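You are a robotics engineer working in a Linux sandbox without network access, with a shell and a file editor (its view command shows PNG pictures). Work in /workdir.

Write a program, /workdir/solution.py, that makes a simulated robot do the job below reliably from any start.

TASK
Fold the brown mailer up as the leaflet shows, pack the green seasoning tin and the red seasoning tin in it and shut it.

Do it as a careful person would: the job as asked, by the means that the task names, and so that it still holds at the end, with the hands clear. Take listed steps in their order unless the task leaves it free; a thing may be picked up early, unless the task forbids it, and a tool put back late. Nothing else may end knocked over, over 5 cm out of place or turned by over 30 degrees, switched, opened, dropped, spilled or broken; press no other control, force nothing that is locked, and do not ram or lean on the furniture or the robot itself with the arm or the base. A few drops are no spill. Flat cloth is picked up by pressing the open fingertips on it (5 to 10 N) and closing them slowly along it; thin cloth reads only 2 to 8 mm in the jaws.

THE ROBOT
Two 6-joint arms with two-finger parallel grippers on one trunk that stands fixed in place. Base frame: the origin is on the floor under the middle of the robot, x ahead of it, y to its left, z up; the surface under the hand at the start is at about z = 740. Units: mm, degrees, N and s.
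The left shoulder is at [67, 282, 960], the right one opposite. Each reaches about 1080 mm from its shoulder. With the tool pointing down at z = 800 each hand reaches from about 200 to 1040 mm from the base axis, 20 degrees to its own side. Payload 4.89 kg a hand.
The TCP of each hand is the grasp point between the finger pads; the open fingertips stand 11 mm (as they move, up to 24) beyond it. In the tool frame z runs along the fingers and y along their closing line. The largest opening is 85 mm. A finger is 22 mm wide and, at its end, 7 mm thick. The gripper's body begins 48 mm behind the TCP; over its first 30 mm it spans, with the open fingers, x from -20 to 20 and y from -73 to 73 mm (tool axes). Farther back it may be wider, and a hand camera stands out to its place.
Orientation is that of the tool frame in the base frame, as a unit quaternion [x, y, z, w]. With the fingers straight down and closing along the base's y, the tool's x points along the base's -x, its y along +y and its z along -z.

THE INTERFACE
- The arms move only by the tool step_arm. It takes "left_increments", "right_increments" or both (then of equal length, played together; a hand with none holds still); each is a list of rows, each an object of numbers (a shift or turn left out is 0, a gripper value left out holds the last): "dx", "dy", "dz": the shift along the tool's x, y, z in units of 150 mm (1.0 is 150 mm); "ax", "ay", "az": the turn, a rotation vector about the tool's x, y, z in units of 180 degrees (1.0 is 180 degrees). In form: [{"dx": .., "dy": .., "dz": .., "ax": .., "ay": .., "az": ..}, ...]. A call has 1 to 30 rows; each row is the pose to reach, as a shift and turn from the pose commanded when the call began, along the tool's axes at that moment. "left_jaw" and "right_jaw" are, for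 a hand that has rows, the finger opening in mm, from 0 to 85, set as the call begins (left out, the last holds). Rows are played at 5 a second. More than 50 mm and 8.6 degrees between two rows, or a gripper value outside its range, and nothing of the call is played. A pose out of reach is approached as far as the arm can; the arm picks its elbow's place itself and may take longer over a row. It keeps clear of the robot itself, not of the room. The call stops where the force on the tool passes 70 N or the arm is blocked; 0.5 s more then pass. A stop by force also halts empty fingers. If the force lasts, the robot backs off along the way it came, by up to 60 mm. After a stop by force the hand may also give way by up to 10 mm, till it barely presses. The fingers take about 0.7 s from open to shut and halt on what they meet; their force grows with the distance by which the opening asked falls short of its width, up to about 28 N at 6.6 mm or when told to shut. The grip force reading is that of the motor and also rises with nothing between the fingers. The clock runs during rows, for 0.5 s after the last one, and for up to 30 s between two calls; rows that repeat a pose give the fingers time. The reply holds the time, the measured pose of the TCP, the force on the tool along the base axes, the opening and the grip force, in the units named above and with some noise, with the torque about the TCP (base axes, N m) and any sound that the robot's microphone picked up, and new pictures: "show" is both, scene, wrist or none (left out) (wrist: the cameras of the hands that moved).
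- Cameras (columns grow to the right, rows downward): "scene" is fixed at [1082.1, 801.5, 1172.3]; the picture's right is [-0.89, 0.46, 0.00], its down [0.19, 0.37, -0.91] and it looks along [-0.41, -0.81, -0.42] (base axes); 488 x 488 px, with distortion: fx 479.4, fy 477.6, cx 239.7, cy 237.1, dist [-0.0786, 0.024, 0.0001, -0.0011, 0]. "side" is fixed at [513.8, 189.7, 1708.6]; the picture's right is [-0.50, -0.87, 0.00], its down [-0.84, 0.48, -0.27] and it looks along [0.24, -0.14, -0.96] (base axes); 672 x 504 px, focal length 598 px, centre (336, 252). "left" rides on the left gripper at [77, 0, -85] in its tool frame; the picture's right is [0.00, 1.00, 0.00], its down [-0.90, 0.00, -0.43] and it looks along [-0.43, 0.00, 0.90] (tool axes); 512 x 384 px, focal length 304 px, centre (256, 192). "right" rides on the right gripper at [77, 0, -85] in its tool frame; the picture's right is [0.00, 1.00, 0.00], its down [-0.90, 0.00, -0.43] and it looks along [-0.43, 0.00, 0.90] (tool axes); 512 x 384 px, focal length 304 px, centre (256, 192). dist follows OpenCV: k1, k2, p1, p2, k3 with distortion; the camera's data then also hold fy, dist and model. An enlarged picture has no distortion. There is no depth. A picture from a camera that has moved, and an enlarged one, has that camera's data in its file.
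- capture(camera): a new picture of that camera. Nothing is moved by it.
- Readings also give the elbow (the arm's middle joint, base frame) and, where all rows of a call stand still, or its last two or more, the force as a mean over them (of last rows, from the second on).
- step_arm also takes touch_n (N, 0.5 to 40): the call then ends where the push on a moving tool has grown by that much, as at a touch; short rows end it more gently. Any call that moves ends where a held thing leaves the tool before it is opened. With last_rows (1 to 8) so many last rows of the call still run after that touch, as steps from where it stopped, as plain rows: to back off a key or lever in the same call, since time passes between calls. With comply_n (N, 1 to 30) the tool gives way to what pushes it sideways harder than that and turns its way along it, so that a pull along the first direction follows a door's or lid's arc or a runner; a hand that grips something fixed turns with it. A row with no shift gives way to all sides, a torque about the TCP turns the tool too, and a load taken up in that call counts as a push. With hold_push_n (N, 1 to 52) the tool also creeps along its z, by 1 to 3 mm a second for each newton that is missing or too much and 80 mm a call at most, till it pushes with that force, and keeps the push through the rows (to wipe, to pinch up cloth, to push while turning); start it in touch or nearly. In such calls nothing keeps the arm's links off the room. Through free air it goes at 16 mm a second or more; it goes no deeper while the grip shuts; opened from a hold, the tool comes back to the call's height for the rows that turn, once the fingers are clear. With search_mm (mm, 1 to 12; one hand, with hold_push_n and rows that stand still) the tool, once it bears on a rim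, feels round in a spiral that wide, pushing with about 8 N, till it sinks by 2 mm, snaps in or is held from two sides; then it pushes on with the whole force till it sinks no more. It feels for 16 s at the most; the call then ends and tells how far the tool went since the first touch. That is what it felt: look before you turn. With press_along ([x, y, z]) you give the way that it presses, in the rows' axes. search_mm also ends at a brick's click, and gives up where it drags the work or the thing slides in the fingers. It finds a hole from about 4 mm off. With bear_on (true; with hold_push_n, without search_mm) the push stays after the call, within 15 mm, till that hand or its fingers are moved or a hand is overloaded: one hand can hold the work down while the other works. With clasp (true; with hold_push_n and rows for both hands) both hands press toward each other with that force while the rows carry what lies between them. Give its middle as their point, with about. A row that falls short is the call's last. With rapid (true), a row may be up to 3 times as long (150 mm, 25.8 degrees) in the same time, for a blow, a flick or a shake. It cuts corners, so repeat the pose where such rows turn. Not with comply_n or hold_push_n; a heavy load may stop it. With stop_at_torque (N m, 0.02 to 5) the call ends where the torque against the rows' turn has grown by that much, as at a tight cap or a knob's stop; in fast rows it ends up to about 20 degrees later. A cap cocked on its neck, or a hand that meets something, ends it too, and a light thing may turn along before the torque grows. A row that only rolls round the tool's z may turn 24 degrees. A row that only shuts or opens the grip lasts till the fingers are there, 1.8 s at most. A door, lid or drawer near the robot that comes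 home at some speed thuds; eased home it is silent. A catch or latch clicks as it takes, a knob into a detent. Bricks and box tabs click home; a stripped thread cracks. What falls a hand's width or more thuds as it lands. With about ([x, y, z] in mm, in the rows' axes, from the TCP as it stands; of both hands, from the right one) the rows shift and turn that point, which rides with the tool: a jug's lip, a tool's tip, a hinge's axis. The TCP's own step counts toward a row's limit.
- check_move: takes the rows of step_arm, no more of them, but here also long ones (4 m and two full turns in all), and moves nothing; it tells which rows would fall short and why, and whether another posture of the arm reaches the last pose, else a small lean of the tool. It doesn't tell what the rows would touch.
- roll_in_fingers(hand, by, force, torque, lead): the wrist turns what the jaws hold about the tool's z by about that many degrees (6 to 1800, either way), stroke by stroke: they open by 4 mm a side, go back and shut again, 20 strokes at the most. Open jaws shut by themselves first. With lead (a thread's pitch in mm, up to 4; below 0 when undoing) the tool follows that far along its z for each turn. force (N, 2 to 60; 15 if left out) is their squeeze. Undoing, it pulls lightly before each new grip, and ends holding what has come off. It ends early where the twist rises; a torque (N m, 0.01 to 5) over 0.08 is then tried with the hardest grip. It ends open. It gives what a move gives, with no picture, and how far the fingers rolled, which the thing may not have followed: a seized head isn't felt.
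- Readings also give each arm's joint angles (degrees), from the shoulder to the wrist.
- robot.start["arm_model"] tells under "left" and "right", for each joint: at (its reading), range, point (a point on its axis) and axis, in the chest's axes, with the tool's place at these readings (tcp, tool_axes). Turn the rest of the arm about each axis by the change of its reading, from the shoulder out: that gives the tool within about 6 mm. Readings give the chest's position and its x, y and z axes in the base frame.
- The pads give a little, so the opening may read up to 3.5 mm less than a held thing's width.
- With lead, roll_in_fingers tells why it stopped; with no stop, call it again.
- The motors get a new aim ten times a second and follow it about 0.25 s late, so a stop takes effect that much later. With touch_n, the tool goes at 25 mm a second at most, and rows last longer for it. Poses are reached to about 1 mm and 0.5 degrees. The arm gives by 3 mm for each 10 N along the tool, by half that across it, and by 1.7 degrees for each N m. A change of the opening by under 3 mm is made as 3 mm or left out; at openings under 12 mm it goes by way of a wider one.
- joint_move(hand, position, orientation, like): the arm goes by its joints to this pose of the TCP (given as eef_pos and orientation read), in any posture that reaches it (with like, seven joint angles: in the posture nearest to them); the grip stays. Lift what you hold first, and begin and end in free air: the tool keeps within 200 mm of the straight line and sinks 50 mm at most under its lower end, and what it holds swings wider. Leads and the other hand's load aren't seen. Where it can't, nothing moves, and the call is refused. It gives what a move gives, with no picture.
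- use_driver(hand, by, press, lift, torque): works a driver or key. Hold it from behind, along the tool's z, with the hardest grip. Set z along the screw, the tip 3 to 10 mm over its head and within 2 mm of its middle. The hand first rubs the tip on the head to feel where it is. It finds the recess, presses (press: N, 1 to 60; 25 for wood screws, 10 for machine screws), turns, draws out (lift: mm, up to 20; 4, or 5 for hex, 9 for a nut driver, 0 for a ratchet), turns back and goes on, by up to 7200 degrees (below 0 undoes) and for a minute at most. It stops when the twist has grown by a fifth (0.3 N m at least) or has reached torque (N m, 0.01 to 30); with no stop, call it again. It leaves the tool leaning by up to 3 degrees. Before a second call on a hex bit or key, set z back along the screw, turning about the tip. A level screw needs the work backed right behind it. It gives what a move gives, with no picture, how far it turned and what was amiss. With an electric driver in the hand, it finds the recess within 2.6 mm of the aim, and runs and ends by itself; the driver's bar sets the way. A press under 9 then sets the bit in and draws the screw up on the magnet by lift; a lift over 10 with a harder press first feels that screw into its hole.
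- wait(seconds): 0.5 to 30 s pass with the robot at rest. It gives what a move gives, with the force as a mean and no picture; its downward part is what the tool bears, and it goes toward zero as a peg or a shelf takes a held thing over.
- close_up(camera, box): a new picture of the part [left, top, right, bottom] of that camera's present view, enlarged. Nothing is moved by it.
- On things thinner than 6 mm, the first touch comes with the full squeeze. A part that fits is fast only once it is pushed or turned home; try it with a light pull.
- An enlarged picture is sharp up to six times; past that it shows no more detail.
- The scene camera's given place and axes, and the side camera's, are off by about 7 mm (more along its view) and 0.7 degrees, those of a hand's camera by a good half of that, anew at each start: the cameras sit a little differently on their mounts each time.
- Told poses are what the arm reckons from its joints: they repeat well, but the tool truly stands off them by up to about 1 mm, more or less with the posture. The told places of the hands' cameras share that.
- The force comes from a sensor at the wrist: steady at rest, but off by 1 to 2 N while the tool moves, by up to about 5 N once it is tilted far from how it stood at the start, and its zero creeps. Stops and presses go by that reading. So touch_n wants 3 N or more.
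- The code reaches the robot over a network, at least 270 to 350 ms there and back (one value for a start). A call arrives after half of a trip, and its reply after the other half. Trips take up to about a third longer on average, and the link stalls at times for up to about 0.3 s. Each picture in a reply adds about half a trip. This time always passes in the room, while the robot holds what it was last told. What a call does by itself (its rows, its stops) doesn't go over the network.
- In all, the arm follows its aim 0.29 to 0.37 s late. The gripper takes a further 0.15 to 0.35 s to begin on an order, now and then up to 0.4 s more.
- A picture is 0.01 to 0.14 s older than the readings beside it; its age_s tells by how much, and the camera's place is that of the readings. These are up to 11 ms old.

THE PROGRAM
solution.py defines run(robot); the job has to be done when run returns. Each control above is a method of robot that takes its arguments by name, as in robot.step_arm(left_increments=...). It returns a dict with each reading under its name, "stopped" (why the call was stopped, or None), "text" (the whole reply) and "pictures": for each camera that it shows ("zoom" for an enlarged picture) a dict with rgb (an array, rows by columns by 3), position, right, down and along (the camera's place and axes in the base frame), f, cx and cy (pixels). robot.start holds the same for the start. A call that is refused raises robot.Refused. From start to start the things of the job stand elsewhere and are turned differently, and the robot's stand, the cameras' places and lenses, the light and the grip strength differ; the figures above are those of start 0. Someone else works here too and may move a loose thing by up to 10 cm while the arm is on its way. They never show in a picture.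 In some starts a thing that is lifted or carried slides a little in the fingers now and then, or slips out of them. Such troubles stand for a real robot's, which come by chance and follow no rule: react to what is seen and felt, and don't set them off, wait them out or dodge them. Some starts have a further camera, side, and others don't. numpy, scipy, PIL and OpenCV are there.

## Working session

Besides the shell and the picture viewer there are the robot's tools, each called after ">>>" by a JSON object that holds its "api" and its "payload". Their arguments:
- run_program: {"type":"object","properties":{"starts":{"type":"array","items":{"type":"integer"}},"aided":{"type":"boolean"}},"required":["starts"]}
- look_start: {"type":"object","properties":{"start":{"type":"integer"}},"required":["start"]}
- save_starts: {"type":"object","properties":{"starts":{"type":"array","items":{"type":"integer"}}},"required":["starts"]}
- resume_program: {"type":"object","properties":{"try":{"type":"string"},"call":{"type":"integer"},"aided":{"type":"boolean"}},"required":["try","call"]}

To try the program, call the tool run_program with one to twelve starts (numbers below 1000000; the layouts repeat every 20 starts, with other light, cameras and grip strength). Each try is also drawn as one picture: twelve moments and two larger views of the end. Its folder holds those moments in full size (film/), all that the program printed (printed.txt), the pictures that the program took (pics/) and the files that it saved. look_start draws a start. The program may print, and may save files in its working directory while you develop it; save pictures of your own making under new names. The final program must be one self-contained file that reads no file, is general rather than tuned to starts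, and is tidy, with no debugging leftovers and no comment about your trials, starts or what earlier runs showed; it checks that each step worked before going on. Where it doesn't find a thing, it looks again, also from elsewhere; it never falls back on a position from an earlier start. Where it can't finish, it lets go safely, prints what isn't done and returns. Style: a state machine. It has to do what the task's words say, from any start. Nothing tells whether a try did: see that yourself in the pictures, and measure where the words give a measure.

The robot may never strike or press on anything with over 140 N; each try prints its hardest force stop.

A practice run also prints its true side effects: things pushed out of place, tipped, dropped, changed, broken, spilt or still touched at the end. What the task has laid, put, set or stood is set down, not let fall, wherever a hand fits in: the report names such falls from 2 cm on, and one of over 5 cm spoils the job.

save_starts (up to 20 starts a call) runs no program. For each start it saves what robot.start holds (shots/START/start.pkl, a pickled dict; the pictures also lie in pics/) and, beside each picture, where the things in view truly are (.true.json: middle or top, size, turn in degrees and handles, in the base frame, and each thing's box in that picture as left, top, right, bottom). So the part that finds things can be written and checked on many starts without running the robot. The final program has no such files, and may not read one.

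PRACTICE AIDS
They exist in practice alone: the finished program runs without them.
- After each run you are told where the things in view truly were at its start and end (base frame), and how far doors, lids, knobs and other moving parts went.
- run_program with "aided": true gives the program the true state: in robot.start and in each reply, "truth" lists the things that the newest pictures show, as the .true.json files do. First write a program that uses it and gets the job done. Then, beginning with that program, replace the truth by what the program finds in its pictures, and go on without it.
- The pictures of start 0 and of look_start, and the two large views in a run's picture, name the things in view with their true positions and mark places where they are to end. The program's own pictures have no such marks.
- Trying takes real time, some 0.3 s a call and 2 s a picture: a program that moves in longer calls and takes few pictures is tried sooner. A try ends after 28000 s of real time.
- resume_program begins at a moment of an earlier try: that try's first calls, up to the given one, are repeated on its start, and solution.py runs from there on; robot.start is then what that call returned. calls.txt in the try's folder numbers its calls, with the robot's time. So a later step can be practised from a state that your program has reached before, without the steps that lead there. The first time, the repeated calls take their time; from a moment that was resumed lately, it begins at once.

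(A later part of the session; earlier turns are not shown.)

```bash
cd /workdir && cat src/c_mailer.py src/d_eyes.py src/e_ways.py
```

```text
# ---------------------------------------------------------------- the things

CARD = 3.0
TIN = vec(54, 94, 18)
BOARD = vec(120, 190, 7)
TABLE_DEPTH = 770.0


def mirrored(half):
    """A symmetric outline from its right half."""
    return half + [(-x, y) for x, y in reversed(half)]


def rounded(width, length, radius):
    """The outline of a rectangle with round corners."""
    return [(np.sign(cos(a + 45)) * (width / 2 - radius) + radius * cos(a + b),
             np.sign(sin(a + 45)) * (length / 2 - radius) + radius * sin(a + b))
            for a in (0, 90, 180, 270) for b in (0, 30, 60, 90)]


def blank_panels():
    """name: (parent, a point on the crease, the way out from it, outline), as the blank lies flat.

    The mailer's frame has x to the right, y towards the lid and its origin on the table under the floor's middle.
    Side 1 is the right one and side -1 the left one.
    """
    panels = {
        "floor": (None, (0, 0), Y, mirrored([(93.3, -54), (93.3, 54)])),
        "front": ("floor", (0, -54), -Y, mirrored([(0.1, -107), (7, -110), (10, -117), (90, -117), (90, -54)])),
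        "back": ("floor", (0, 54), Y, mirrored([(90, 54), (90, 117)])),
        "lid": ("back", (0, 117), Y, mirrored([(82.3, 117), (82.3, 221.5)])),
        "tuck": ("lid", (0, 221.5), Y, mirrored([(77, 221.5), (77, 257.5), (74.3, 267.5), (67, 274.8), (57, 277.5)])),
    }
    ear = [(90, 57), (135, 57), (139.5, 61), (139.5, 98.5), (115, 113), (90, 115)]
    inner = [(163.2, 51.3), (223.5, 48.5), (223.5, 38), (226, 37), (226, 20), (223.5, 19)]
    wing = [(82.3, 118.5), (94.3, 122), (104.3, 128.3), (114.3, 137), (124.3, 149), (135.4, 162), (135.4, 195),
            (82.3, 213.5)]
    for side in (-1, 1):
        for name, parent, crease, outline in (
                ("front ear", "front", 90, [(x, -y) for x, y in ear]),
                ("back ear", "back", 90, ear),
                ("outer", "floor", 93.3, [(93.3, 55.5), (156.3, 55.5), (156.3, -55.5), (93.3, -55.5)]),
                ("top", ("outer", side), 156.3, [(156.3, 51.3), (163.2, 51.3), (163.2, -51.3), (156.3, -51.3)]),
                ("inner", ("top", side), 163.2, inner + [(x, -y) for x, y in reversed(inner)]),
                ("wing", "lid", 82.3, wing)):
            panels[name, side] = (parent, (side * crease, 0), side * X, [(side * x, y) for x, y in outline])
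    return panels


PANELS = blank_panels()


def panel_poses(folds):
    """Where each panel has gone from its flat place, for these fold angles."""
    poses = {}
    for name, (parent, crease, out, _) in PANELS.items():
        fold = turn(np.cross(out, Z), folds.get(name, 0.0), (*crease, CARD / 2))
        poses[name] = poses[parent] @ fold if parent else np.eye(4)
    return poses


def panel_blocks(pose, folds):
    """The mailer as obstacles."""
    return [block(pose @ panel, (*np.min(PANELS[name][3], 0), 0), (*np.max(PANELS[name][3], 0), CARD))
            for name, panel in panel_poses(folds).items()]


def inland(table, points):
    """How far points lie inside the table's edges.

    The table's frame has its origin at the front right corner, x along the front edge and y towards the wall.
    """
    local = place(inverse(table), points)
    return np.minimum(np.minimum(-local[..., 0], local[..., 1]), TABLE_DEPTH - local[..., 1])


def room_blocks(table, leaflet):
    """The wall, its shelf and the leaflet as obstacles."""
    return [block(table, (-2000, TABLE_DEPTH, -700), (800, TABLE_DEPTH + 300, 1500)),
            block(table, (-2000, TABLE_DEPTH - 260, 530), (100, TABLE_DEPTH, 1000)),
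            block(leaflet @ turn(X, -27), (-210, 0, 0), (210, 20, 297)),
            block(leaflet, (-210, 50, 0), (210, 195, 110))]


# ---------------------------------------------------------------- pictures

def framed(mask):
    return np.pad(mask[3:-3, 3:-3], 3)


class Picture:
    """A picture of a hand's camera in log colours, with the robot masked out."""

    def __init__(self, hand, data, tcp, balls):
        self.hand, self.tcp = hand, tcp
        self.f, self.centre = data["f"], vec(data["cx"], data["cy"])
        self.told = shift(data["position"])
        self.told[:3, :3] = np.column_stack([data["right"], data["down"], data["along"]])
        self.camera = self.told
        self.rgb = data["rgb"].astype(np.float32)
        self.colours = np.log(cv2.GaussianBlur(self.rgb, (0, 0), 0.7) + 4)
        height, width = self.rgb.shape[:2]
        rays = np.dstack([(np.mgrid[:height:4, :width:4][::-1].transpose(1, 2, 0) + 2 - self.centre) / self.f,
                          np.ones((height // 4, width // 4))])
        rays /= np.linalg.norm(rays, axis=2, keepdims=True)
        off = np.full(rays.shape[:2], np.inf)
        for centres, radii in balls:
            centres = place(inverse(self.told), centres)
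            seen = np.linalg.norm(centres, axis=1) > radii + 45
            ahead = np.maximum(rays @ centres[seen].T, 0)
            off = np.minimum(off, (np.sqrt((centres[seen] ** 2).sum(1) - ahead ** 2) - radii[seen]).min(2))
        self.off_robot = np.repeat(np.repeat(off, 4, 0), 4, 1)
        self.clear = framed((self.off_robot > 0) & (self.colours.max(2) > np.log(34)))
        self.open = self.clear

    def balance(self, grey):
        """Take the camera's colour cast out, and find where neither the robot nor its rim is seen."""
        self.colours = self.colours - grey
        dull = (brown(self.colours) < 0) | (self.colours.max(2) < np.log(30))
        robot = ndimage.binary_opening((self.off_robot < 22) & dull, iterations=2) | (self.off_robot < -8)
        self.open = framed(~ndimage.binary_dilation(robot, iterations=5))

    def pixels(self, points, camera=None):
        local = place(inverse(self.camera if camera is None else camera), points)
        return local[..., :2] / np.maximum(local[..., 2:], 1e-3) * self.f + self.centre

    def sample(self, image, pixels):
        """The values of an image at pixels (any shape x 2); zero outside."""
        flat = np.clip(pixels.reshape(-1, 2) - 0.5, -9, 9999).astype(np.float32)
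        rows = np.resize(flat, (len(flat) // 1000 + 1, 1000, 2))
        values = cv2.remap(image.astype(np.float32), rows, None, cv2.INTER_LINEAR)
        return values.reshape(-1, *image.shape[2:])[:len(flat)].reshape(pixels.shape[:-1] + image.shape[2:])


def neutral(pictures):
    """The log colour of something grey in these pictures of one camera."""
    logs = np.vstack([p.colours[p.clear & (p.colours.min(2) > np.log(50))][::7] for p in pictures])
    warmth = logs[:, 0] - logs[:, 2]
    low, high = np.percentile(warmth, (1.5, 5))
    grey = np.median(logs[(warmth >= low) & (warmth <= high)] - logs[(warmth >= low) & (warmth <= high), 1:2], axis=0)
    return grey


class Chart:
    """What some pictures show at one height, seen from above."""

    def __init__(self, pictures, height, middle, reach, cell, table=None):
        self.cell, self.origin = cell, np.asarray(middle[:2], float) - reach
        count = int(2 * reach / cell) + 1
        grid = np.dstack([np.mgrid[:count, :count][::-1].transpose(1, 2, 0) * cell + self.origin,
                          np.full((count, count), height)])
        self.inland = np.full((count, count), np.inf) if table is None else inland(table, grid)
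        self.layers = []
        for picture in pictures:
            pixels = picture.pixels(grid)
            seen = (picture.sample(picture.clear, pixels) > 0.99) & (self.inland > 5)
            self.layers.append((picture.sample(picture.colours, pixels), seen))

    def mean(self, feature):
        """A feature of the colours, averaged over the pictures; zero where nothing was seen."""
        total = sum(feature(colours, seen) * seen for colours, seen in self.layers)
        return (total / np.maximum(sum(seen for _, seen in self.layers), 1)).astype(np.float32)

    def mask(self, outlines, reach):
        """A stencil for some outlines, with their origin in its middle."""
        half = int(reach / self.cell)
        stencil = np.zeros((2 * half + 1, 2 * half + 1), np.uint8)
        for outline in outlines:
            cv2.fillPoly(stencil, [np.round((np.array(outline) / self.cell + half) * 16).astype(np.int32)], 1, shift=4)
        return stencil

    def seek(self, terms, yaws, inset=0.0):
        """The spot at which stencils agree best with their features, and the score there."""
        spot, _ = self.scan(terms, yaws, inset)
        return self.scan(terms, spot[2] + np.arange(-4, 5), inset)

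    def scan(self, terms, yaws, inset):
        best = (-np.inf, None)
        for yaw in yaws:
            score = 0
            for feature, stencil in terms:
                middle = (len(stencil) - 1) / 2
                turned = cv2.warpAffine(stencil.astype(np.float32), cv2.getRotationMatrix2D((middle, middle), -yaw, 1),
                                        stencil.shape)
                score = score + cv2.filter2D(feature, -1, turned, borderType=cv2.BORDER_CONSTANT)
            _, top, _, cell = cv2.minMaxLoc(np.where(self.inland > inset, score, -9))
            if top > best[0]:
                best = (top, vec(*(self.origin + vec(*cell) * self.cell), yaw))
        return best[1], best[0]


def warmth(colours):
    return colours[..., 0] - colours[..., 2]


def brown(colours, seen=None):
    """From -1 for white and grey things to 1 for wood and card."""
    return np.clip((warmth(colours) - 0.33) / 0.1, -1, 1)


def paler(colours, seen):
    """Card is a paler brown than the wood around it."""
    wooden = (seen & (brown(colours) > 0)).astype(np.float32)
    around = cv2.GaussianBlur(warmth(colours) * wooden, (0, 0), 12) / (cv2.GaussianBlur(wooden, (0, 0), 12) + 1e-3)
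    return np.clip((around - warmth(colours)) / 0.1, -1, 1) * wooden


def tinted(colour):
    """The feature that tells a tin's rim of this colour."""
    def feature(colours, seen):
        red, green, blue = colours[..., 0], colours[..., 1], colours[..., 2]
        amount = green - np.maximum(red, blue) if colour == "green" else red - 2 * green + blue - 0.05
        return np.clip(amount / 0.15, 0, 1)
    return feature


def rim(stencil, cells):
    """The band just inside a stencil's edge and the one just outside, each with a sum of one."""
    inside = (ndimage.distance_transform_edt(stencil) <= cells) & (stencil > 0)
    outside = (ndimage.distance_transform_edt(1 - stencil) <= cells) & (stencil == 0)
    return inside / inside.sum(), outside / outside.sum()


def seek_table(chart):
    stencil = chart.mask([[(0, 0), (-2000, 0), (-2000, TABLE_DEPTH), (0, TABLE_DEPTH)]], 960)
    near = np.hypot(*np.mgrid[:len(stencil), :len(stencil)] - len(stencil) // 2) < len(stencil) // 2
    inside, outside = rim(stencil, 50 / chart.cell)
    surely = np.min([np.where(seen, brown(colours), 2) for colours, seen in chart.layers], axis=0)
    terms = [(np.where(surely > 1, 0, surely).astype(np.float32), (inside - outside) * near)]
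    return chart.seek(terms, np.arange(-156, -23, 6))


def seek_blank(chart):
    stencil = chart.mask([panel[3] for panel in PANELS.values()], 320)
    inside, outside = rim(stencil, 22 / chart.cell)
    terms = [(chart.mean(paler), inside - outside), (np.minimum(chart.mean(brown), 0), stencil / stencil.sum())]
    return chart.seek(terms, np.arange(0, 360, 5), inset=60)


def seek_board(chart):
    stencil = chart.mask([rounded(*BOARD[:2], 15)], 150)
    inside, outside = rim(stencil, 12 / chart.cell)
    terms = [(chart.mean(brown), outside - inside)]
    return chart.seek(terms, np.arange(0, 180, 6))


def seek_tin(chart, colour):
    stencil = chart.mask([rounded(*TIN[:2], 9)], 80)
    inside, outside = rim(stencil, 7 / chart.cell)
    label = chart.mask([rounded(34, 74, 2)], 80)
    terms = [(chart.mean(tinted(colour)), inside - 0.5 * outside - 0.7 * label / label.sum())]
    return chart.seek(terms, np.arange(0, 180, 6))


def seek_leaflet(chart, table):
    """The leaflet is where no picture shows the table top, with bare wood before and beside it."""
    top, known = False, False
    for colours, seen in chart.layers:
        parts, _ = ndimage.label(seen & (brown(colours) > 0))
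        top = top | ((parts > 0) & (np.bincount(parts.ravel())[parts] * chart.cell ** 2 > 20000))
        known = known | seen
    foot = chart.mask([[(-205, 3), (205, 3), (205, 60), (-205, 60)]], 280)
    around = chart.mask([[(-250, -40), (250, -40), (250, 30), (215, 30), (215, -3), (-215, -3), (-215, 30), (-250, 30)]], 280)
    terms = [(((2.0 * top - 1) * known).astype(np.float32), around / around.sum() - foot / foot.sum())]
    return chart.seek(terms, spot_of(table)[2] + np.arange(-44, 45, 4), inset=150)

# ---------------------------------------------------------------- the hands' ways, in the mailer's frame
# All are written for a hand that works on the right side while the other holds from the left.

def sided(poses, side):
    """Poses as they are (side 1) or mirrored to the left side (side -1)."""
    return np.diag([side, 1, 1, 1]) @ np.asarray(poses) @ np.diag([1, side, 1, 1])


def flank(point, push, opening=20.0, lean=0.0):
    """The fingers' flat side looks along `push`, with its lower edge at a point."""
    return tool(point, push * sin(lean) - Z * cos(lean), -push, opening, x=-11)


def underside(hinge, out, length, angle):
    """A point on the lower face of a panel that is folded up by an angle."""
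    return hinge + (out * cos(angle) + Z * sin(angle)) * length + (out * sin(angle) - Z * cos(angle)) * CARD / 2


def pusher(panel, spot, tilt, bearing):
    """Shut fingers that lean against a spot of a panel's outer face; the bearing runs from the right to the front."""
    normal, point = -panel[:3, 2], place(panel, spot)
    up = vec(cos(bearing) * sin(tilt), -sin(bearing) * sin(tilt), cos(tilt))
    pose = tool(point, -up, np.cross(np.cross(up, Z), -up))
    corners = [(x, side * y, z) for x in (-11, 11) for side in (-1, 1) for y, z in ((6.5, 24.2), (13, 12))]
    return shift(-normal * ((place(pose, corners) - point) @ normal).min()) @ pose


def astride(x, z, y=18.0, tilt=0.0, lean=36.0, opening=0.0, twist=90.0):
    """The leading fingertip is at (x, y, z); twisted by 90 degrees, the fingers close across the side wall."""
    pose = turn(X, lean) @ turn(Y, tilt) @ turn(Z, -twist) @ tool((0, 0, 0), -Z, X, opening)
    tip = place(pose, (-11 * cos(twist), opening / 2 * sin(twist), tip_reach(opening)))
    return shift(vec(x, y, z) - tip) @ pose


def slanted(x, y, tilt, camera):
    """Shut fingers that come down on the card from the left."""
    return tool((x, y, CARD), vec(sin(tilt), 0, -cos(tilt)), camera * Y, y=-6.5 * camera)


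class Hold:
    """How one hand keeps the mailer in place: its pose, its opening, and how it comes and goes."""

    def __init__(self, pose, opening, force, back, rise=10.0):
        self.pose, self.opening, self.force = pose, opening, force
        self.near = shift(rise * Z) @ pose
        self.entry = self.near @ shift(0, 0, -back)


HOLDS = {
    "floor": Hold(slanted(-45, 25, 50, 1), 0, 35, 50),
    "lid": Hold(slanted(-35, 160, 50, -1), 0, 35, 50),
    "flap": Hold(tool((-152, 0, CARD), vec(sin(55), 0, -cos(55)), Z, 70, x=-11), 70, 32, 40),
    "inside": Hold(slanted(-45, -12, 38, -1), 0, 35, 130),
    "wall": Hold(sided(astride(80, 24, opening=20), -1), 20, 35, 80, rise=0),
    "edge": Hold(tool((-94.8, -5, 66), vec(sin(28), 0, -cos(28)), -X, 50, x=-3), 50, 30, 40),
}
WALL_GRIP = sided(astride(90, 24), -1)


class Edge:
    """A free edge of the flat blank that is pushed up to start a crease."""

    def __init__(self, hinge, out, length, angle, force):
        self.hinge, self.out, self.length, self.angle, self.force = vec(*hinge, CARD / 2), out, length, angle, force

    def at(self, angle, beyond=0.0, above=0.0):
        return flank(underside(self.hinge, self.out, self.length + beyond, angle) + above * Z, -self.out)


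EDGES = {"front": Edge((-35, -54), -Y, 63, 42, 16), "tuck": Edge((-20, 221.5), Y, 56, 42, 16),
         "side": Edge((160, 0), X, 63.5, 60, 12)}


def behind(angle, radius, lean):
    """Under the lid, which takes the back wall along."""
    return flank((-30, 54 + radius * cos(angle), CARD / 2 + radius * sin(angle)), -Y, lean=lean)


def on_wall(end, angle, off=0.0):
    """Against the back wall (end 1) or the front wall (end -1) at a fold angle."""
    lean = np.clip((135 - angle) * 0.75, 0, 50) if end > 0 else np.clip((115 - angle) * 0.5, 10, 25)
    return flank(underside(vec(-30, 54 * end, CARD / 2), end * Y, 50, angle) + off * end * Y, -end * Y, lean=lean)


UNDER_LID = ([flank((-30, y, z), -Y, lean=lean) for y, z, lean in
              ((286, 22, 0), (283, 10, 20), (273, 10, 20), (270, 14, 25), (265, 20, 30))]
             + [behind(angle, 205, 30) for angle in (8, 12, 16, 20)])
LID_OVER = ([behind(angle, 200, 30) for angle in (25, 35, 45)]
            + [behind(angle, 196, np.clip(125 - angle, 0, 30)) for angle in range(55, 136, 10)])
UNDER_FRONT = [flank((-30, -y, z), Y, lean=lean) for y, z, lean in
               ((128, 20, 0), (124, 8, 15), (112, 9, 18), (107, 14, 22), (98, 22, 25), (88, 32, 25))]


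def ear_way(end, wall=88.0):
    """Round an ear of the back wall (end 1) or the front wall (end -1), from bent back to well folded in."""
    if end > 0:
        steps = ((-48, 42, -45, 17), (-25, 42, -45, 17), (5, 42, -38, 17), (30, 40, -20, 17), (60, 37, 5, 19),
                 (90, 33, 30, 23), (120, 28, 50, 27), (145, 25, 68, 29), (162, 25, 72, 29))
    else:
        steps = ((-48, 30, 80, 17), (-25, 30, 80, 17), (5, 30, 70, 17), (30, 30, 50, 17), (60, 28, 25, 19),
                 (90, 25, 0, 23), (120, 23, -15, 28), (145, 22, -20, 30), (165, 22, -22, 30))
    name = ("back ear" if end > 0 else "front ear", 1)
    way = [pusher(panel_poses({"front": wall, "back": wall, name: angle})[name],
                  (126 if angle < 70 else 123, end * (54 + height), 0), tilt, bearing)
           for angle, tilt, bearing, height in steps]
    return [shift((70, 10, 50) if end > 0 else (0, 0, 70)) @ way[0]] + way


def raised(angle):
    """Under the side flap, which goes up as a whole."""
    part = np.clip((angle - 22) / 38, 0, 1)
    return astride(86.3 + 120 * cos(angle), 120 * sin(angle) - 24, -14 * part, 18, 12 * part, 20, twist=0)


SIDE_UP = ([astride(x, 7.5, 0, 15, 0, 20, twist=0) for x in (230, 215)]
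           + [raised(angle) for angle in (18, 22, 27, 33, 40, 50, 60, 70, 78)])
ROLL = [(astride(*step), step[-1]) for step in
        ((104, 96, -12, 25, 14, 20), (80, 92, -10, 30, 16, 20), (66, 90, -8, 30, 18, 60), (43, 80, -4, 30, 20, 60),
         (40, 68, 0, 22, 25, 60), (46, 52, 8, 12, 31, 50), (58, 37, 18, 3, 38, 37), (67, 27, 26, 0, 44, 28))]
SQUEEZE = astride(91, 27, 26, lean=44)
BOXED = {"front": 90, "back": 90,
         **{(name, side): 90 for name in ("front ear", "back ear", "outer", "top", "inner") for side in (-1, 1)}}
SHUT = {**BOXED, "lid": 90, "tuck": 90, ("wing", 1): 90, ("wing", -1): 90}


def wing_way(lid):
    """Round a wing of the standing lid."""
    steps = ((-25, 45, -28), (0, 45, -25), (30, 45, -8), (60, 45, 12), (90, 42, 35), (120, 40, 52), (150, 40, 62),
             (178, 40, 68))
    way = [pusher(panel_poses({**BOXED, "lid": lid, ("wing", 1): angle})["wing", 1], (115.3, 167, 0), tilt, bearing)
           for angle, tilt, bearing in steps]
    return [shift(55, 0, 10) @ way[0]] + way


def on_tuck(lid, tuck, opening=3.0):
    """The fingers have the tuck flap between them."""
    panel = panel_poses({**BOXED, "lid": lid, "tuck": tuck})["tuck"]
    return panel @ tool((20, 243.5, CARD / 2), vec(-sin(25), -cos(25), 0), vec(cos(25), -sin(25), 0), opening)


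TUCK_OVER = ((-15, 50), (-30, 80), (-40, 105), (-45, 120))


def on_lid(lid, back, lean, opening):
    """The rear fingertip is on the lid, `back` from the tuck flap's crease."""
    point = place(panel_poses({**BOXED, "lid": lid})["lid"], (20, 221.5 - back, 0))
    return tool(point - vec(0, cos(lean), sin(lean)) * opening / 2, vec(0, sin(lean), -cos(lean)), X, opening)


LID_DOWN = ((-24, 18, -20, 85), (0, 20, -15, 85), (20, 22, -15, 85), (40, 22, -15, 85))
TUCK_IN = ((40, 22, -15, 44), (44, 24, 0, 44), (46, 30, 12, 44), (48, 38, 18, 44), (55, 39, 22, 44), (61, 40, 27, 44),
           (68, 40, 29, 44), (68, 34, 18, 44))
LID_HOME = ((68, 30, 15, 70), (75, 22, 0, 70), (82, 22, 0, 70), (87, 22, 0, 70), (90, 22, 0, 70), (92, 22, 0, 70))
TIN_GRIP = tool((0, 3, 5 + 11 * sin(15)), vec(0, sin(15), -cos(15)), -Y, TIN[0])


def tin_rest(side, above=0.0, y=5.5):
    """Where a tin is set down: tilted, so that the hand stays clear of the side wall."""
    return shift(side * 37, y, CARD + above + TIN[0] / 2 * sin(14)) @ turn(Y, -side * 14)


def tin_way(side):
    """The tin's way into the box, between the wings and under the tuck flap."""
    return [shift(0, -70, 90), shift(0, -10, 80), shift(0, 0, 70), shift(0, 1, 30), tin_rest(side, 8, y=2), tin_rest(side, 6)]


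FLOOR_PRESS = tool((0, -8, CARD), -Z, -Y, 80)
BOARD_PRESS = tool((0, 0, BOARD[2]), -Z, -Y, 70)
HALF_TURN = turn(Z, 180)
```

```bash
cd /workdir && cat src/f_plan.py dev/aid.py dev/truth_eyes.py mk.py tmp/lg.py
```

```text
# ---------------------------------------------------------------- where to work

def outline_of(folds):
    """Points along the edges of all panels."""
    points = []
    for name, pose in panel_poses(folds).items():
        corners = np.c_[PANELS[name][3], np.zeros(len(PANELS[name][3]))]
        for a, b in zip(corners, np.roll(corners, 1, 0)):
            points += list(place(pose, np.linspace(a, b, int(np.linalg.norm(b - a) / 35) + 1, endpoint=False)))
    return np.array(points)[np.unique(np.round(np.array(points) / 14), axis=0, return_index=True)[1]]


BOARD_OUTLINE = np.array([(x, y, 5) for x in np.linspace(-60, 60, 5) for y in np.linspace(-95, 95, 7)])


def board_block(spot):
    return block(lying(spot), (*-BOARD[:2] / 2, 0), (*BOARD[:2] / 2, BOARD[2] + TIN[2]))


class Stage:
    """What a step needs: a hold, unbroken ways for the working hand, and the table under some points.

    `moving` is how costly it is to move the mailer just before this stage; with None it stays where it is.
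    """

    def __init__(self, hold, ways, folds, moving, on_table=()):
        self.hold_name, self.hold, self.ways, self.moving = hold, HOLDS.get(hold), ways, moving
        self.work = np.concatenate(ways)
        self.held = np.array([self.hold.pose, self.hold.entry]) if hold else np.zeros((0, 4, 4))
        points = [(x, y) for x in (-93, 93) for y in (-54, 54)] + list(on_table)
        if hold:
            points.append(place(self.hold.pose, 20 * Z)[:2])
        self.on_table = np.c_[points, np.zeros(len(points))]
        shape = hand_balls(30)
        hands = place(np.concatenate([self.work, self.held]), shape[:, :3]).reshape(-1, 3)
        self.outline = outline_of(folds)
        balls = np.vstack([np.c_[hands, np.resize(shape[:, 3], len(hands))], np.c_[self.outline, 0 * self.outline[:, 0]]])
        self.low = balls[balls[:, 2] - balls[:, 3] < 60]


def make_stages():
    walls = {"front": 90, "back": 90, "tuck": 20}
    half = {**walls, **{name: 90 for name in BOXED if name[1] == -1}}
    boxed = {**BOXED, "tuck": 20}
    stroke = {name: [edge.at(0, 7, 6), edge.at(edge.angle)] for name, edge in EDGES.items()}
    ears, wing = [ear_way(1), ear_way(-1)], [wing_way(0)]
    side = [stroke["side"], [SIDE_UP[0], SIDE_UP[-1]] + [ROLL[k][0] for k in (0, 3, 5, 7)] + [SQUEEZE @ shift(0, 0, -90)]]
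    lid = [on_lid(*LID_DOWN[0]) @ shift(0, 0, -40), on_lid(*LID_DOWN[-1]), on_lid(*TUCK_IN[-2]), on_lid(*LID_HOME[-1])]
    return {
        "crease front": Stage("floor", [stroke["front"]], {}, None, [(-35, -125)]),
        "crease tuck": Stage("lid", [stroke["tuck"]], {}, 2.0, [(-20, 286)]),
        "back": Stage("flap", [[UNDER_LID[1], UNDER_LID[4], LID_OVER[2], LID_OVER[7], LID_OVER[-1]],
                               [on_wall(1, 58, 45), on_wall(1, 110), on_wall(1, 156)]], {}, 2.0),
        "front": Stage("flap", [[UNDER_FRONT[1], UNDER_FRONT[-1], on_wall(-1, 72), on_wall(-1, 156),
                                 shift(60 * Z) @ on_wall(-1, 72, 12)]], walls, 2.5),
        "first ears": Stage("inside", ears, walls, 2.5),
        "first side": Stage("inside", side, walls, 3.0, [(232, 0)]),
        "second ears": Stage("wall", ears, half, 0.8),
        "second side": Stage("wall", side, half, 0.8, [(232, 0)]),
        "second wing": Stage("wall", wing, boxed, 0.8),
        "first wing": Stage("wall", wing, boxed, 0.8),
        "tuck": Stage("wall", [[on_tuck(0, 20) @ shift(0, 0, -50)] + [on_tuck(*step) for step in TUCK_OVER[1::2]]], boxed, 1.0),
        "pack": Stage(None, [np.array([tin_way(1)[0], tin_rest(1), tin_rest(-1)]) @ TIN_GRIP], boxed, 1.2),
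        "shut": Stage("edge", [lid], boxed, None),
    }


STAGES = make_stages()


def travel(a, b):
    """The effort of sliding the mailer from each of the spots a to each of the spots b."""
    far = np.linalg.norm(a[:, None, :2] - b[None, :, :2], axis=2)
    turned = abs(wrap(a[:, None, 2] - b[None, :, 2]))
    return np.where(far + turned < 1, 0, 1 + far / 400 + turned / 60)


def circling(leg):
    """Card under two fingers only turns while it slides, so a leg that mostly turns goes in small loops."""
    loops = int((abs(leg[-1, 2] - leg[0, 2]) / 0.25 - np.linalg.norm(np.diff(leg[:, :2], axis=0), axis=1).sum()) / 90 + 0.8)
    if loops < 1:
        return leg
    parts = np.linspace(0, 1, 10 * loops + len(leg))
    spots = np.column_stack([np.interp(parts, np.linspace(0, 1, len(leg)), column) for column in leg.T])
    return spots + 14 * np.column_stack([sin(360 * loops * parts), cos(360 * loops * parts) - 1, 0 * parts])


class Planner:
    """Chooses where the board waits, and for each stage where the mailer lies and which hand works on which side."""

    def __init__(self, arms, table, leaflet):
        self.arms, self.table, self.blocks = arms, table, room_blocks(table, leaflet)
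        self.random = np.random.default_rng(1)
        grid = np.mgrid[250:1000:25, -800:800:25].reshape(2, -1).T.astype(float)
        self.grid = grid[inland(table, np.c_[grid, np.full(len(grid), TABLE)]) > 55]

    def reach(self, hand, poses, blocks, opening=30.0):
        """The room that one arm has at poses (any shape x 4 x 4), with its joints and balls."""
        shape = hand_balls(opening)
        joints, room = self.arms[hand].solve(poses)
        centres, radii = self.arms[hand].balls(joints, shape)
        links = slice(len(shape), None)
        room = np.min([room, (distance(centres, blocks) - radii).min(1),
                       (centres[:, links, 2] - radii[links]).min(1) - TABLE,
                       (distance(centres[:, :len(shape)], [TRUNK]) - shape[:, 3]).min(1)], axis=0)
        size = poses.shape[:-2]
        return room.reshape(size), joints.reshape(size + (6,)), centres.reshape(size + (-1, 3)), radii

    def margin(self, stage, hand, side, spots):
        """The least room (about mm) that a stage has with the mailer at each spot."""
        boxes = lying(spots)
        margin = inland(self.table, place(boxes, stage.on_table * (side, 1, 1))).min(1) + 5
        for arm, pose in [(hand, pose) for pose in stage.work] + [(other(hand), pose) for pose in stage.held]:
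            left = margin > 0
            margin[left] = np.minimum(margin[left], self.arms[arm].solve(boxes[left] @ sided(pose, side))[1])
        left = margin > 0
        if not left.any():
            return margin
        boxes = boxes[left]
        room, joints, centres, radii = self.reach(hand, boxes[:, None] @ sided(stage.work, side), self.blocks)
        jumps = abs(np.diff(joints[..., 5], axis=1)) > 180
        jumps[:, np.cumsum([len(way) for way in stage.ways])[:-1] - 1] = False
        limits = [margin[left], room.min(1), np.where(jumps.any(1), -99, 99),
                  distance(place(boxes, stage.outline * (side, 1, 1)), self.blocks).min(1)]
        if stage.hold:
            room, _, holder, _ = self.reach(other(hand), boxes[:, None] @ sided(stage.held, side), self.blocks)
            fingers, rest = slice(0, -len(Arm.LINK_BALLS) - 2), slice(-len(Arm.LINK_BALLS) - 2, None)
            limits += [room.min(1), apart(centres[:, :, rest], radii[rest], holder[:, :1], radii).min(1),
                       apart(centres[:, :, fingers], radii[fingers], holder[:, :1, rest], radii[rest]).min(1)]
        margin[left] = np.min(limits, axis=0)
        return margin

    def off_board(self, stage, side, spots, board):
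        """How far a stage keeps from the board."""
        points = place(lying(spots), stage.low[:, :3] * (side, 1, 1))
        return (distance(points, [board_block(board)]) - stage.low[:, 3]).min(1) - 10

    def slide(self, outline, start, goal, blocks, margins=(22, 16, 10, 4)):
        """Spots, close together, that lead a thing over the table from start to goal; None if there is no way."""
        goal = vec(*goal[:2], start[2] + wrap(goal[2] - start[2]))

        def room(spots):
            poses = lying(spots)
            points = place(poses, outline)
            return np.min([distance(points, blocks).min(-1), points[..., 0].min(-1) - 100,
                           inland(self.table, poses[..., :3, 3]) - 45], axis=0)

        given, parts = room(np.array([start, goal])), np.linspace(0, 1, 13)[1:, None]
        for margin in margins:
            ways = np.tile(np.linspace(start, goal, 4), (900, 1, 1))
            amounts = self.random.uniform(0, 1, (899, 1, 1)) * (190, 190, 0.4 * abs(goal[2] - start[2]) + 20)
            ways[1:, 1:3] += self.random.normal(0, 1, (899, 2, 3)) * amounts
            ways = ways[np.argsort(np.linalg.norm(np.diff(ways, axis=1) * (1, 1, 3), axis=2).sum(1))]
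            for batch in np.array_split(ways, 30):
                dense = (batch[:, :-1, None] * (1 - parts) + batch[:, 1:, None] * parts).reshape(len(batch), -1, 3)
                off = np.linalg.norm((dense[:, :, None] - (start, goal)) * (1, 1, 3), axis=3)
                good = (room(dense) >= np.minimum(margin, (given - 1 + 0.04 * off).min(2))).all(1)
                if good.any():
                    return np.vstack([start, dense[good.argmax()]])
        return None

    def parkings(self, board):
        """Places for the board, far from the two arms' common ground, each with a hand that reaches the tins there."""
        spots = np.c_[self.grid, np.full(len(self.grid), board[2])]
        points = place(lying(spots), BOARD_OUTLINE)
        free = (inland(self.table, points).min(1) > 8) & (distance(points, self.blocks).min(1) > 25)
        spots, found = spots[free], []
        for hand in HANDS:
            grips = [[shift(0, y, BOARD[2]) @ turn(Z, yaw) @ TIN_GRIP for yaw in (90, -90)] for y in (-50, 50)]
            grips = np.array(grips + [[BOARD_PRESS, HALF_TURN @ BOARD_PRESS]])
            room = self.reach(hand, lying(spots)[:, None, None] @ grips, self.blocks, 76)[0].max(2).min(1)
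            left = spots[room > 25]
            while len(left):
                found.append((left[np.linalg.norm(left[:, :2] - board[:2], axis=1).argmax()], hand))
                left = left[np.linalg.norm(left[:, :2] - found[-1][0][:2], axis=1) > 110]
        return [(spot, hand) for spot, hand in found if 150 < np.linalg.norm(spot[:2] - board[:2]) < 700]

    def sequence(self, spots, margins, blank, first):
        """The cheapest choice of a spot, a hand and a side for each stage, if this side is rolled first."""
        cost, trail = 1.5 * travel(blank[None], spots)[0], []
        for name, margin in margins.items():
            sides = [first] if name.startswith("first") else [-first] if name.startswith("second") else SIDES
            roles = [(hand, side) for hand, side in margin if side in sides]
            choices = np.array([margin[role] for role in roles])
            best, before = choices.max(0), np.arange(len(spots))
            if STAGES[name].moving:
                cheap, good = np.argsort(cost)[:80], np.flatnonzero(best > 3)
                total = cost[cheap, None] + STAGES[name].moving * travel(spots[cheap], spots[good])
                better = total.min(0) < cost[good]
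                before[good[better]], cost[good[better]] = cheap[total.argmin(0)][better], total.min(0)[better]
            cost = cost + np.where(best > 3, 3 * (1 - np.minimum(best, 40) / 40) ** 2 + 20 / np.clip(best, 1, 40), np.inf)
            trail.append((name, roles, choices, before))
        stations, index = {}, cost.argmin()
        for name, roles, choices, before in reversed(trail):
            stations[name] = (spots[index], *roles[choices[:, index].argmax()], choices[:, index].max())
            index = before[index]
        return cost.min(), stations

    def plan(self, blank, board):
        """Returns the board's parking spot and, for each stage, (spot, working hand, side, margin)."""
        near = np.max([np.linalg.norm(self.grid - arm.base[:2], axis=1) for arm in self.arms.values()], axis=0) < 950
        spots = np.array([(x, y, yaw) for x, y in self.grid[near] for yaw in range(-180, 180, 15)])
        margins = {name: {role: self.margin(stage, *role, spots) for role in itertools.product(HANDS, SIDES)}
                   for name, stage in STAGES.items()}
        off_home = distance(place(lying(spots), outline_of(SHUT)), [board_block(board)]).min(1) - 5
        margins["shut"] = {role: np.minimum(margin, off_home) for role, margin in margins["shut"].items()}
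        plans = []
        for parking, hand in self.parkings(board):
            left = {name: {} for name in STAGES}
            for name, (worker, side) in itertools.product(STAGES, margins["shut"]):
                if name != "pack" or worker == hand:
                    margin = left[name][worker, side] = margins[name][worker, side].copy()
                    near = (margin > 3) & (np.linalg.norm(spots[:, :2] - parking[:2], axis=1) < 480)
                    margin[near] = np.minimum(margin[near], self.off_board(STAGES[name], side, spots[near], parking))
            for first in SIDES:
                cost, stations = self.sequence(spots, left, blank, first)
                if np.isfinite(cost):
                    plans.append((cost + np.linalg.norm(parking[:2] - board[:2]) / 500, parking, stations))
        for _, parking, stations in sorted(plans, key=lambda entry: entry[0]):
            box = block(lying(stations["shut"][0]), (-95, -56, 0), (95, 56, 68))
            slides = ((BOARD_OUTLINE, board, parking, panel_blocks(lying(blank), {})),
                      (outline_of({}), blank, stations["crease front"][0], [board_block(parking)]),
                      (BOARD_OUTLINE, parking, board, [box]))
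            if all(self.slide(shape, a, b, self.blocks + more, [26]) is not None for shape, a, b, more in slides):
                return parking, stations
        raise Trouble("there is no place on the table where both hands can work on the mailer")


# ================= dev: truth eyes and logging
import pickle, time, os
np.set_printoptions(precision=1, suppress=True, linewidth=200)
TRUTH, LOG, CALLS, T0 = {}, [], [0], time.time()
FULL = {n: 'brown mailer ' + ({'front': 'front wall', 'back': 'back wall', 'lid': 'lid', 'tuck': 'tuck flap'}.get(n) or ('left ', 'right ')[n[1] > 0] + {'outer': 'outer wall', 'top': 'wall top', 'inner': 'inner wall', 'wing': 'lid wing'}.get(n[0], n[0])) for n in PANELS if n != 'floor'}
def absorb(reply):
    if 'truth' in reply:
        TRUTH['fresh'] = reply['truth']
        for t in reply['truth']: TRUTH[t['name']] = t
def true_box(): t = TRUTH['brown mailer']; return lying((*t['centre'][:2], t['yaw']))
def true_folds(): return {n: TRUTH[f]['now'] for n, f in FULL.items() if f in TRUTH}
def short(folds): return ' '.join('%s=%.0f' % (n[:2] if isinstance(n, str) else ''.join(w[0] for w in n[0].split()) + '+-'[n[1] < 0], v) for n, v in folds.items() if abs(v) > 1.5)
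_call = Rig.call
def call(self, control, **a):
    r = _call(self, control, **a); CALLS[0] += 1; absorb(r)
    if r.get('stopped') and 'touch_n' not in a and 'left the tool' not in r['stopped'] or 'out of reach' in r['text']: print('  !!', CALLS[0], r.get('stopped') or 'out of reach')
    return r
Rig.call = call
_capture = Eyes.capture
def capture(self, hand):
    p = _capture(self, hand)
    p.entry = dict(call=CALLS[0], hand=hand, pic=self.rig.readings['pictures'][hand], pose=p.tcp, balls=[self.rig.balls(h) for h in HANDS], grey=self.grey[hand], truth=TRUTH.get('fresh'), what='survey')
    LOG.append(p.entry); return p
Eyes.capture = capture
def dump(job):
    for e in LOG:
        if e['pic']['rgb'].ndim == 3: e['pic'] = dict(e['pic'], rgb=cv2.imencode('.png', e['pic']['rgb'])[1].ravel())
    pickle.dump(LOG, open('log.pkl', 'wb'))
def peek(rig):
    try: rig.call('capture', camera='side')
    except Trouble: rig.call('capture', camera='scene')
if RESUME: Eyes.__init__ = lambda self, rig: setattr(self, 'rig', rig)
KEEP = ('table', 'box', 'board', 'home', 'parking', 'stations', 'folds', 'locked', 'tins', 'packed', 'holding')
SAVED, TOLD = {}, {}
_print = print
def print(*a, **k):
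    if a[0] != 'done:': _print(*a, **k)
def run(robot):
    global RESUME, LAST
    absorb(robot.start); first = 0
    if RESUME:
        RESUME = min(RESUME, key=lambda r: sum(np.linalg.norm(pickle.loads(r)[1]['aim'][h][:3, 3] - robot.start[h + '_eef_pos']) for h in HANDS) + abs(pickle.loads(r)[1].get('clock', robot.start['clock']) - robot.start['clock'])); LAST = min(LAST, pickle.loads(RESUME)[1]['last'])
    if RESUME and 'arm_model' not in robot.start: robot.start['arm_model'] = pickle.loads(RESUME)[1]['arm_model']
    job = Job(robot)
    if RESUME:
        first, d = pickle.loads(RESUME)
        for k in KEEP: setattr(job, k, d[k])
        job.eyes.__dict__.update(d['eyes']); job.planner = Planner(job.rig.arms, job.table, d['leaflet']); job.planner.leaflet = d['leaflet']; job.rig.aim = d['aim']; CALLS[0] = d['calls']; TRUTH.update(d['truth'])
        if job.holding: job.rig.busy.add(job.holding[1])
    def wrapped(k, action):
        def go():
            if k: SAVED[CALLS[0]] = pickle.dumps((k, dict({n: getattr(job, n) for n in KEEP}, eyes={n: v for n, v in job.eyes.__dict__.items() if n != 'rig'}, leaflet=job.planner.leaflet, aim=job.rig.aim, calls=CALLS[0], truth=TRUTH, clock=job.rig.readings['clock'])))
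            start = CALLS[0]
            try: action()
            finally:
                if k == 0 and job.stations:
                    print('  park', job.parking, ' '.join('%s%s%s%d' % ('' if i and (v[0] == list(job.stations.values())[::-1][i - 1][0]).all() else '(%d,%d,%d)' % tuple(v[0]), v[1][0], '+-'[v[2] < 0], v[3]) for i, v in enumerate(list(job.stations.values())[::-1])))
                if job.box is not None: print('  #%d %ds' % (CALLS[0], time.time() - T0), '%d,%d,%d' % tuple(spot_of(job.box)), short({n: v for n, v in job.folds.items() if abs(v - TOLD.get(n, 0)) > 2.5})); TOLD.update(job.folds)
                pickle.dump(SAVED, open('saved.pkl', 'wb'))
        return go
    job.states = [(n, wrapped(k, a)) for k, (n, a) in enumerate(job.states)][first:LAST]
    job.TRIES = TRIES
    if LAST < 99 or TRIES < 4: job.give_up = lambda state: print('NOT DONE'); job.clear_hands = lambda: None
    try: job.run()
    finally: dump(job)
_planner = Planner.__init__
def planner(self, arms, table, leaflet): _planner(self, arms, table, leaflet); self.leaflet = leaflet
Planner.__init__ = planner
def mailer(self, picture, box, folds, loose):
    picture.entry.update(what='mailer', box=box, folds=dict(folds), loose=list(loose))
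    names = [t['name'] for t in TRUTH['fresh']]
    if 'brown mailer' not in names or any(FULL[n] not in names for n in loose): peek(self.rig)
    picture.entry.update(true_box=true_box(), true_folds=true_folds())
    return true_box(), {**folds, **true_folds()}
def board(self, picture, spot):
    picture.entry.update(what='board', spot=spot)
    if 'prep board' not in [t['name'] for t in TRUTH['fresh']]: peek(self.rig)
    t = TRUTH['prep board']; picture.entry.update(true=t); return vec(*t['centre'][:2], spot[2] + wrap(2 * (t['yaw'] - spot[2])) / 2)
def tin(self, picture, colour, pose, board):
    picture.entry.update(what='tin', colour=colour, tin=pose, board=board)
    spot, _ = seek_tin(Chart([picture], TABLE + 25, pose[:3, 3], 200, 2), colour)
    t = min([t for t in TRUTH['fresh'] if t['name'] == 'seasoning tin'], key=lambda t: np.linalg.norm(t['centre'][:2] - spot[:2]))
    picture.entry.update(true=t); yaw = spot_of(pose)[2]
    return lying((*t['centre'][:2], yaw + wrap(2 * (t['yaw'] + 90 - yaw)) / 2), t['foot_top_z'][0])
def held_tin(self, picture, colour, grip):
    picture.entry.update(what='held', colour=colour); return grip
Eyes.mailer, Eyes.board, Eyes.tin, Eyes.held_tin = mailer, board, tin, held_tin
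def calibrate(self, pictures, box):
    for p in pictures: p.entry['calib'] = True
    return box
Eyes.calibrate = calibrate
#!/usr/bin/env python3
"""mk.py final | mk.py [truth] [last=N] [tries=N] [resume=RUN:CALL[:NSTATES],...] [extra dev files]"""
import sys,glob,pickle
a=sys.argv[1:]; o=dict(x.split('=') for x in a if '=' in x)
s=''.join(open(f).read() for f in sorted(glob.glob('/workdir/src/*.py')))
if 'final' not in a:
    r=None
    if 'resume' in o:
        r=[]
        for one in o['resume'].split(','):
            run,c,*last=one.split(':'); S=pickle.load(open(sorted(glob.glob('/workdir/runs/'+run+'*'))[0]+'/saved.pkl','rb')); k,d=pickle.loads(S[int(c)])
            d['last']=k+int(last[0]) if last else 99; r.append(pickle.dumps((k,d)))
    s+='\nRESUME=%r\nLAST=%s\nTRIES=%s\n'%(r,o.get('last',99),o.get('tries',4))+open('/workdir/dev/aid.py').read()
    if 'truth' in a: s+=open('/workdir/dev/truth_eyes.py').read()
    for f in a:
        if '=' not in f and f!='truth': s+=open('/workdir/dev/'+f+'.py').read()
open('/workdir/solution.py','w').write(s); exec(compile(s,'solution.py','exec'),{}); print(len(s.splitlines()),'lines')
import pickle,glob,sys,os
import numpy as np, cv2
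_s=''.join(open(f).read() for f in sorted(glob.glob('/workdir/src/*.py')))
exec(compile(_s,'src','exec'),globals())
np.set_printoptions(precision=1, suppress=True, linewidth=200)
def load(*runs):
    L=[]
    for r in runs:
        for d in sorted(glob.glob('/workdir/runs/'+r+'*')):
            if not os.path.exists(d+'/log.pkl'): continue
            for e in pickle.load(open(d+'/log.pkl','rb')):
                e['run']=os.path.basename(d); L.append(e)
    return L
def rgb(e): return cv2.imdecode(e['pic']['rgb'],cv2.IMREAD_COLOR)
def pic(e):
    p=Picture(e['hand'],dict(e['pic'],rgb=rgb(e)),e['pose'],e['balls']); p.balance(e['grey']); return p
def sheet(ims,cols,path='/workdir/tmp/m.png',scale=1.0):
    ims=[cv2.resize(i,None,fx=scale,fy=scale,interpolation=cv2.INTER_AREA) for i in ims]
    while len(ims)%cols: ims.append(np.zeros_like(ims[0]))
    cv2.imwrite(path,np.vstack([np.hstack(ims[k:k+cols]) for k in range(0,len(ims),cols)])[...,::-1])
def label(im,t): im=im.copy(); cv2.putText(im,t,(4,22),0,0.8,(255,255,0),2); return im
def one(run):
    L=pickle.load(open(sorted(glob.glob('/workdir/runs/'+run+'*'))[0]+'/log.pkl','rb'))
    for e in L: e['run']=run
    return L
def bare_eyes():
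    class R: pass
    st=pickle.load(open('/workdir/shots/0/start.pkl','rb')); r=R(); r.start=st; return Eyes(Rig(r))
def epic(eyes,e):
    p=pic(e); p.camera=p.told@nudge(eyes.fixes[HANDS.index(e['hand'])]); return p
def overlay(fit,values,k=0,zoom=1):
    s=fit.sights[k]; im=cv2.resize(np.clip(s.picture.rgb*(150/np.percentile(s.picture.rgb,80)),0,255).astype(np.uint8),None,fx=zoom,fy=zoom,interpolation=cv2.INTER_CUBIC)
    part,flat,px,n,w=fit.outline(s,values,fit.figure.parts(values[18:])); f=s.read(s.turns(n),px[:,None])[:,0]; op=s.picture.sample(s.picture.open,px)>0.99
    for p,a,o in zip(px,f,op):
        if abs(p).max()<2000: cv2.circle(im,tuple(int(v) for v in (p*zoom-0.5)*8),8,(0,255,0) if a>0.4 else (255,0,0) if o else (90,90,255),-1,cv2.LINE_AA,3)
    return im
def sh(folds): return ' '.join('%s=%.0f' % (n[:2] if isinstance(n, str) else ''.join(w[0] for w in n[0].split()) + '+-'[n[1] < 0], v) for n, v in folds.items())
```

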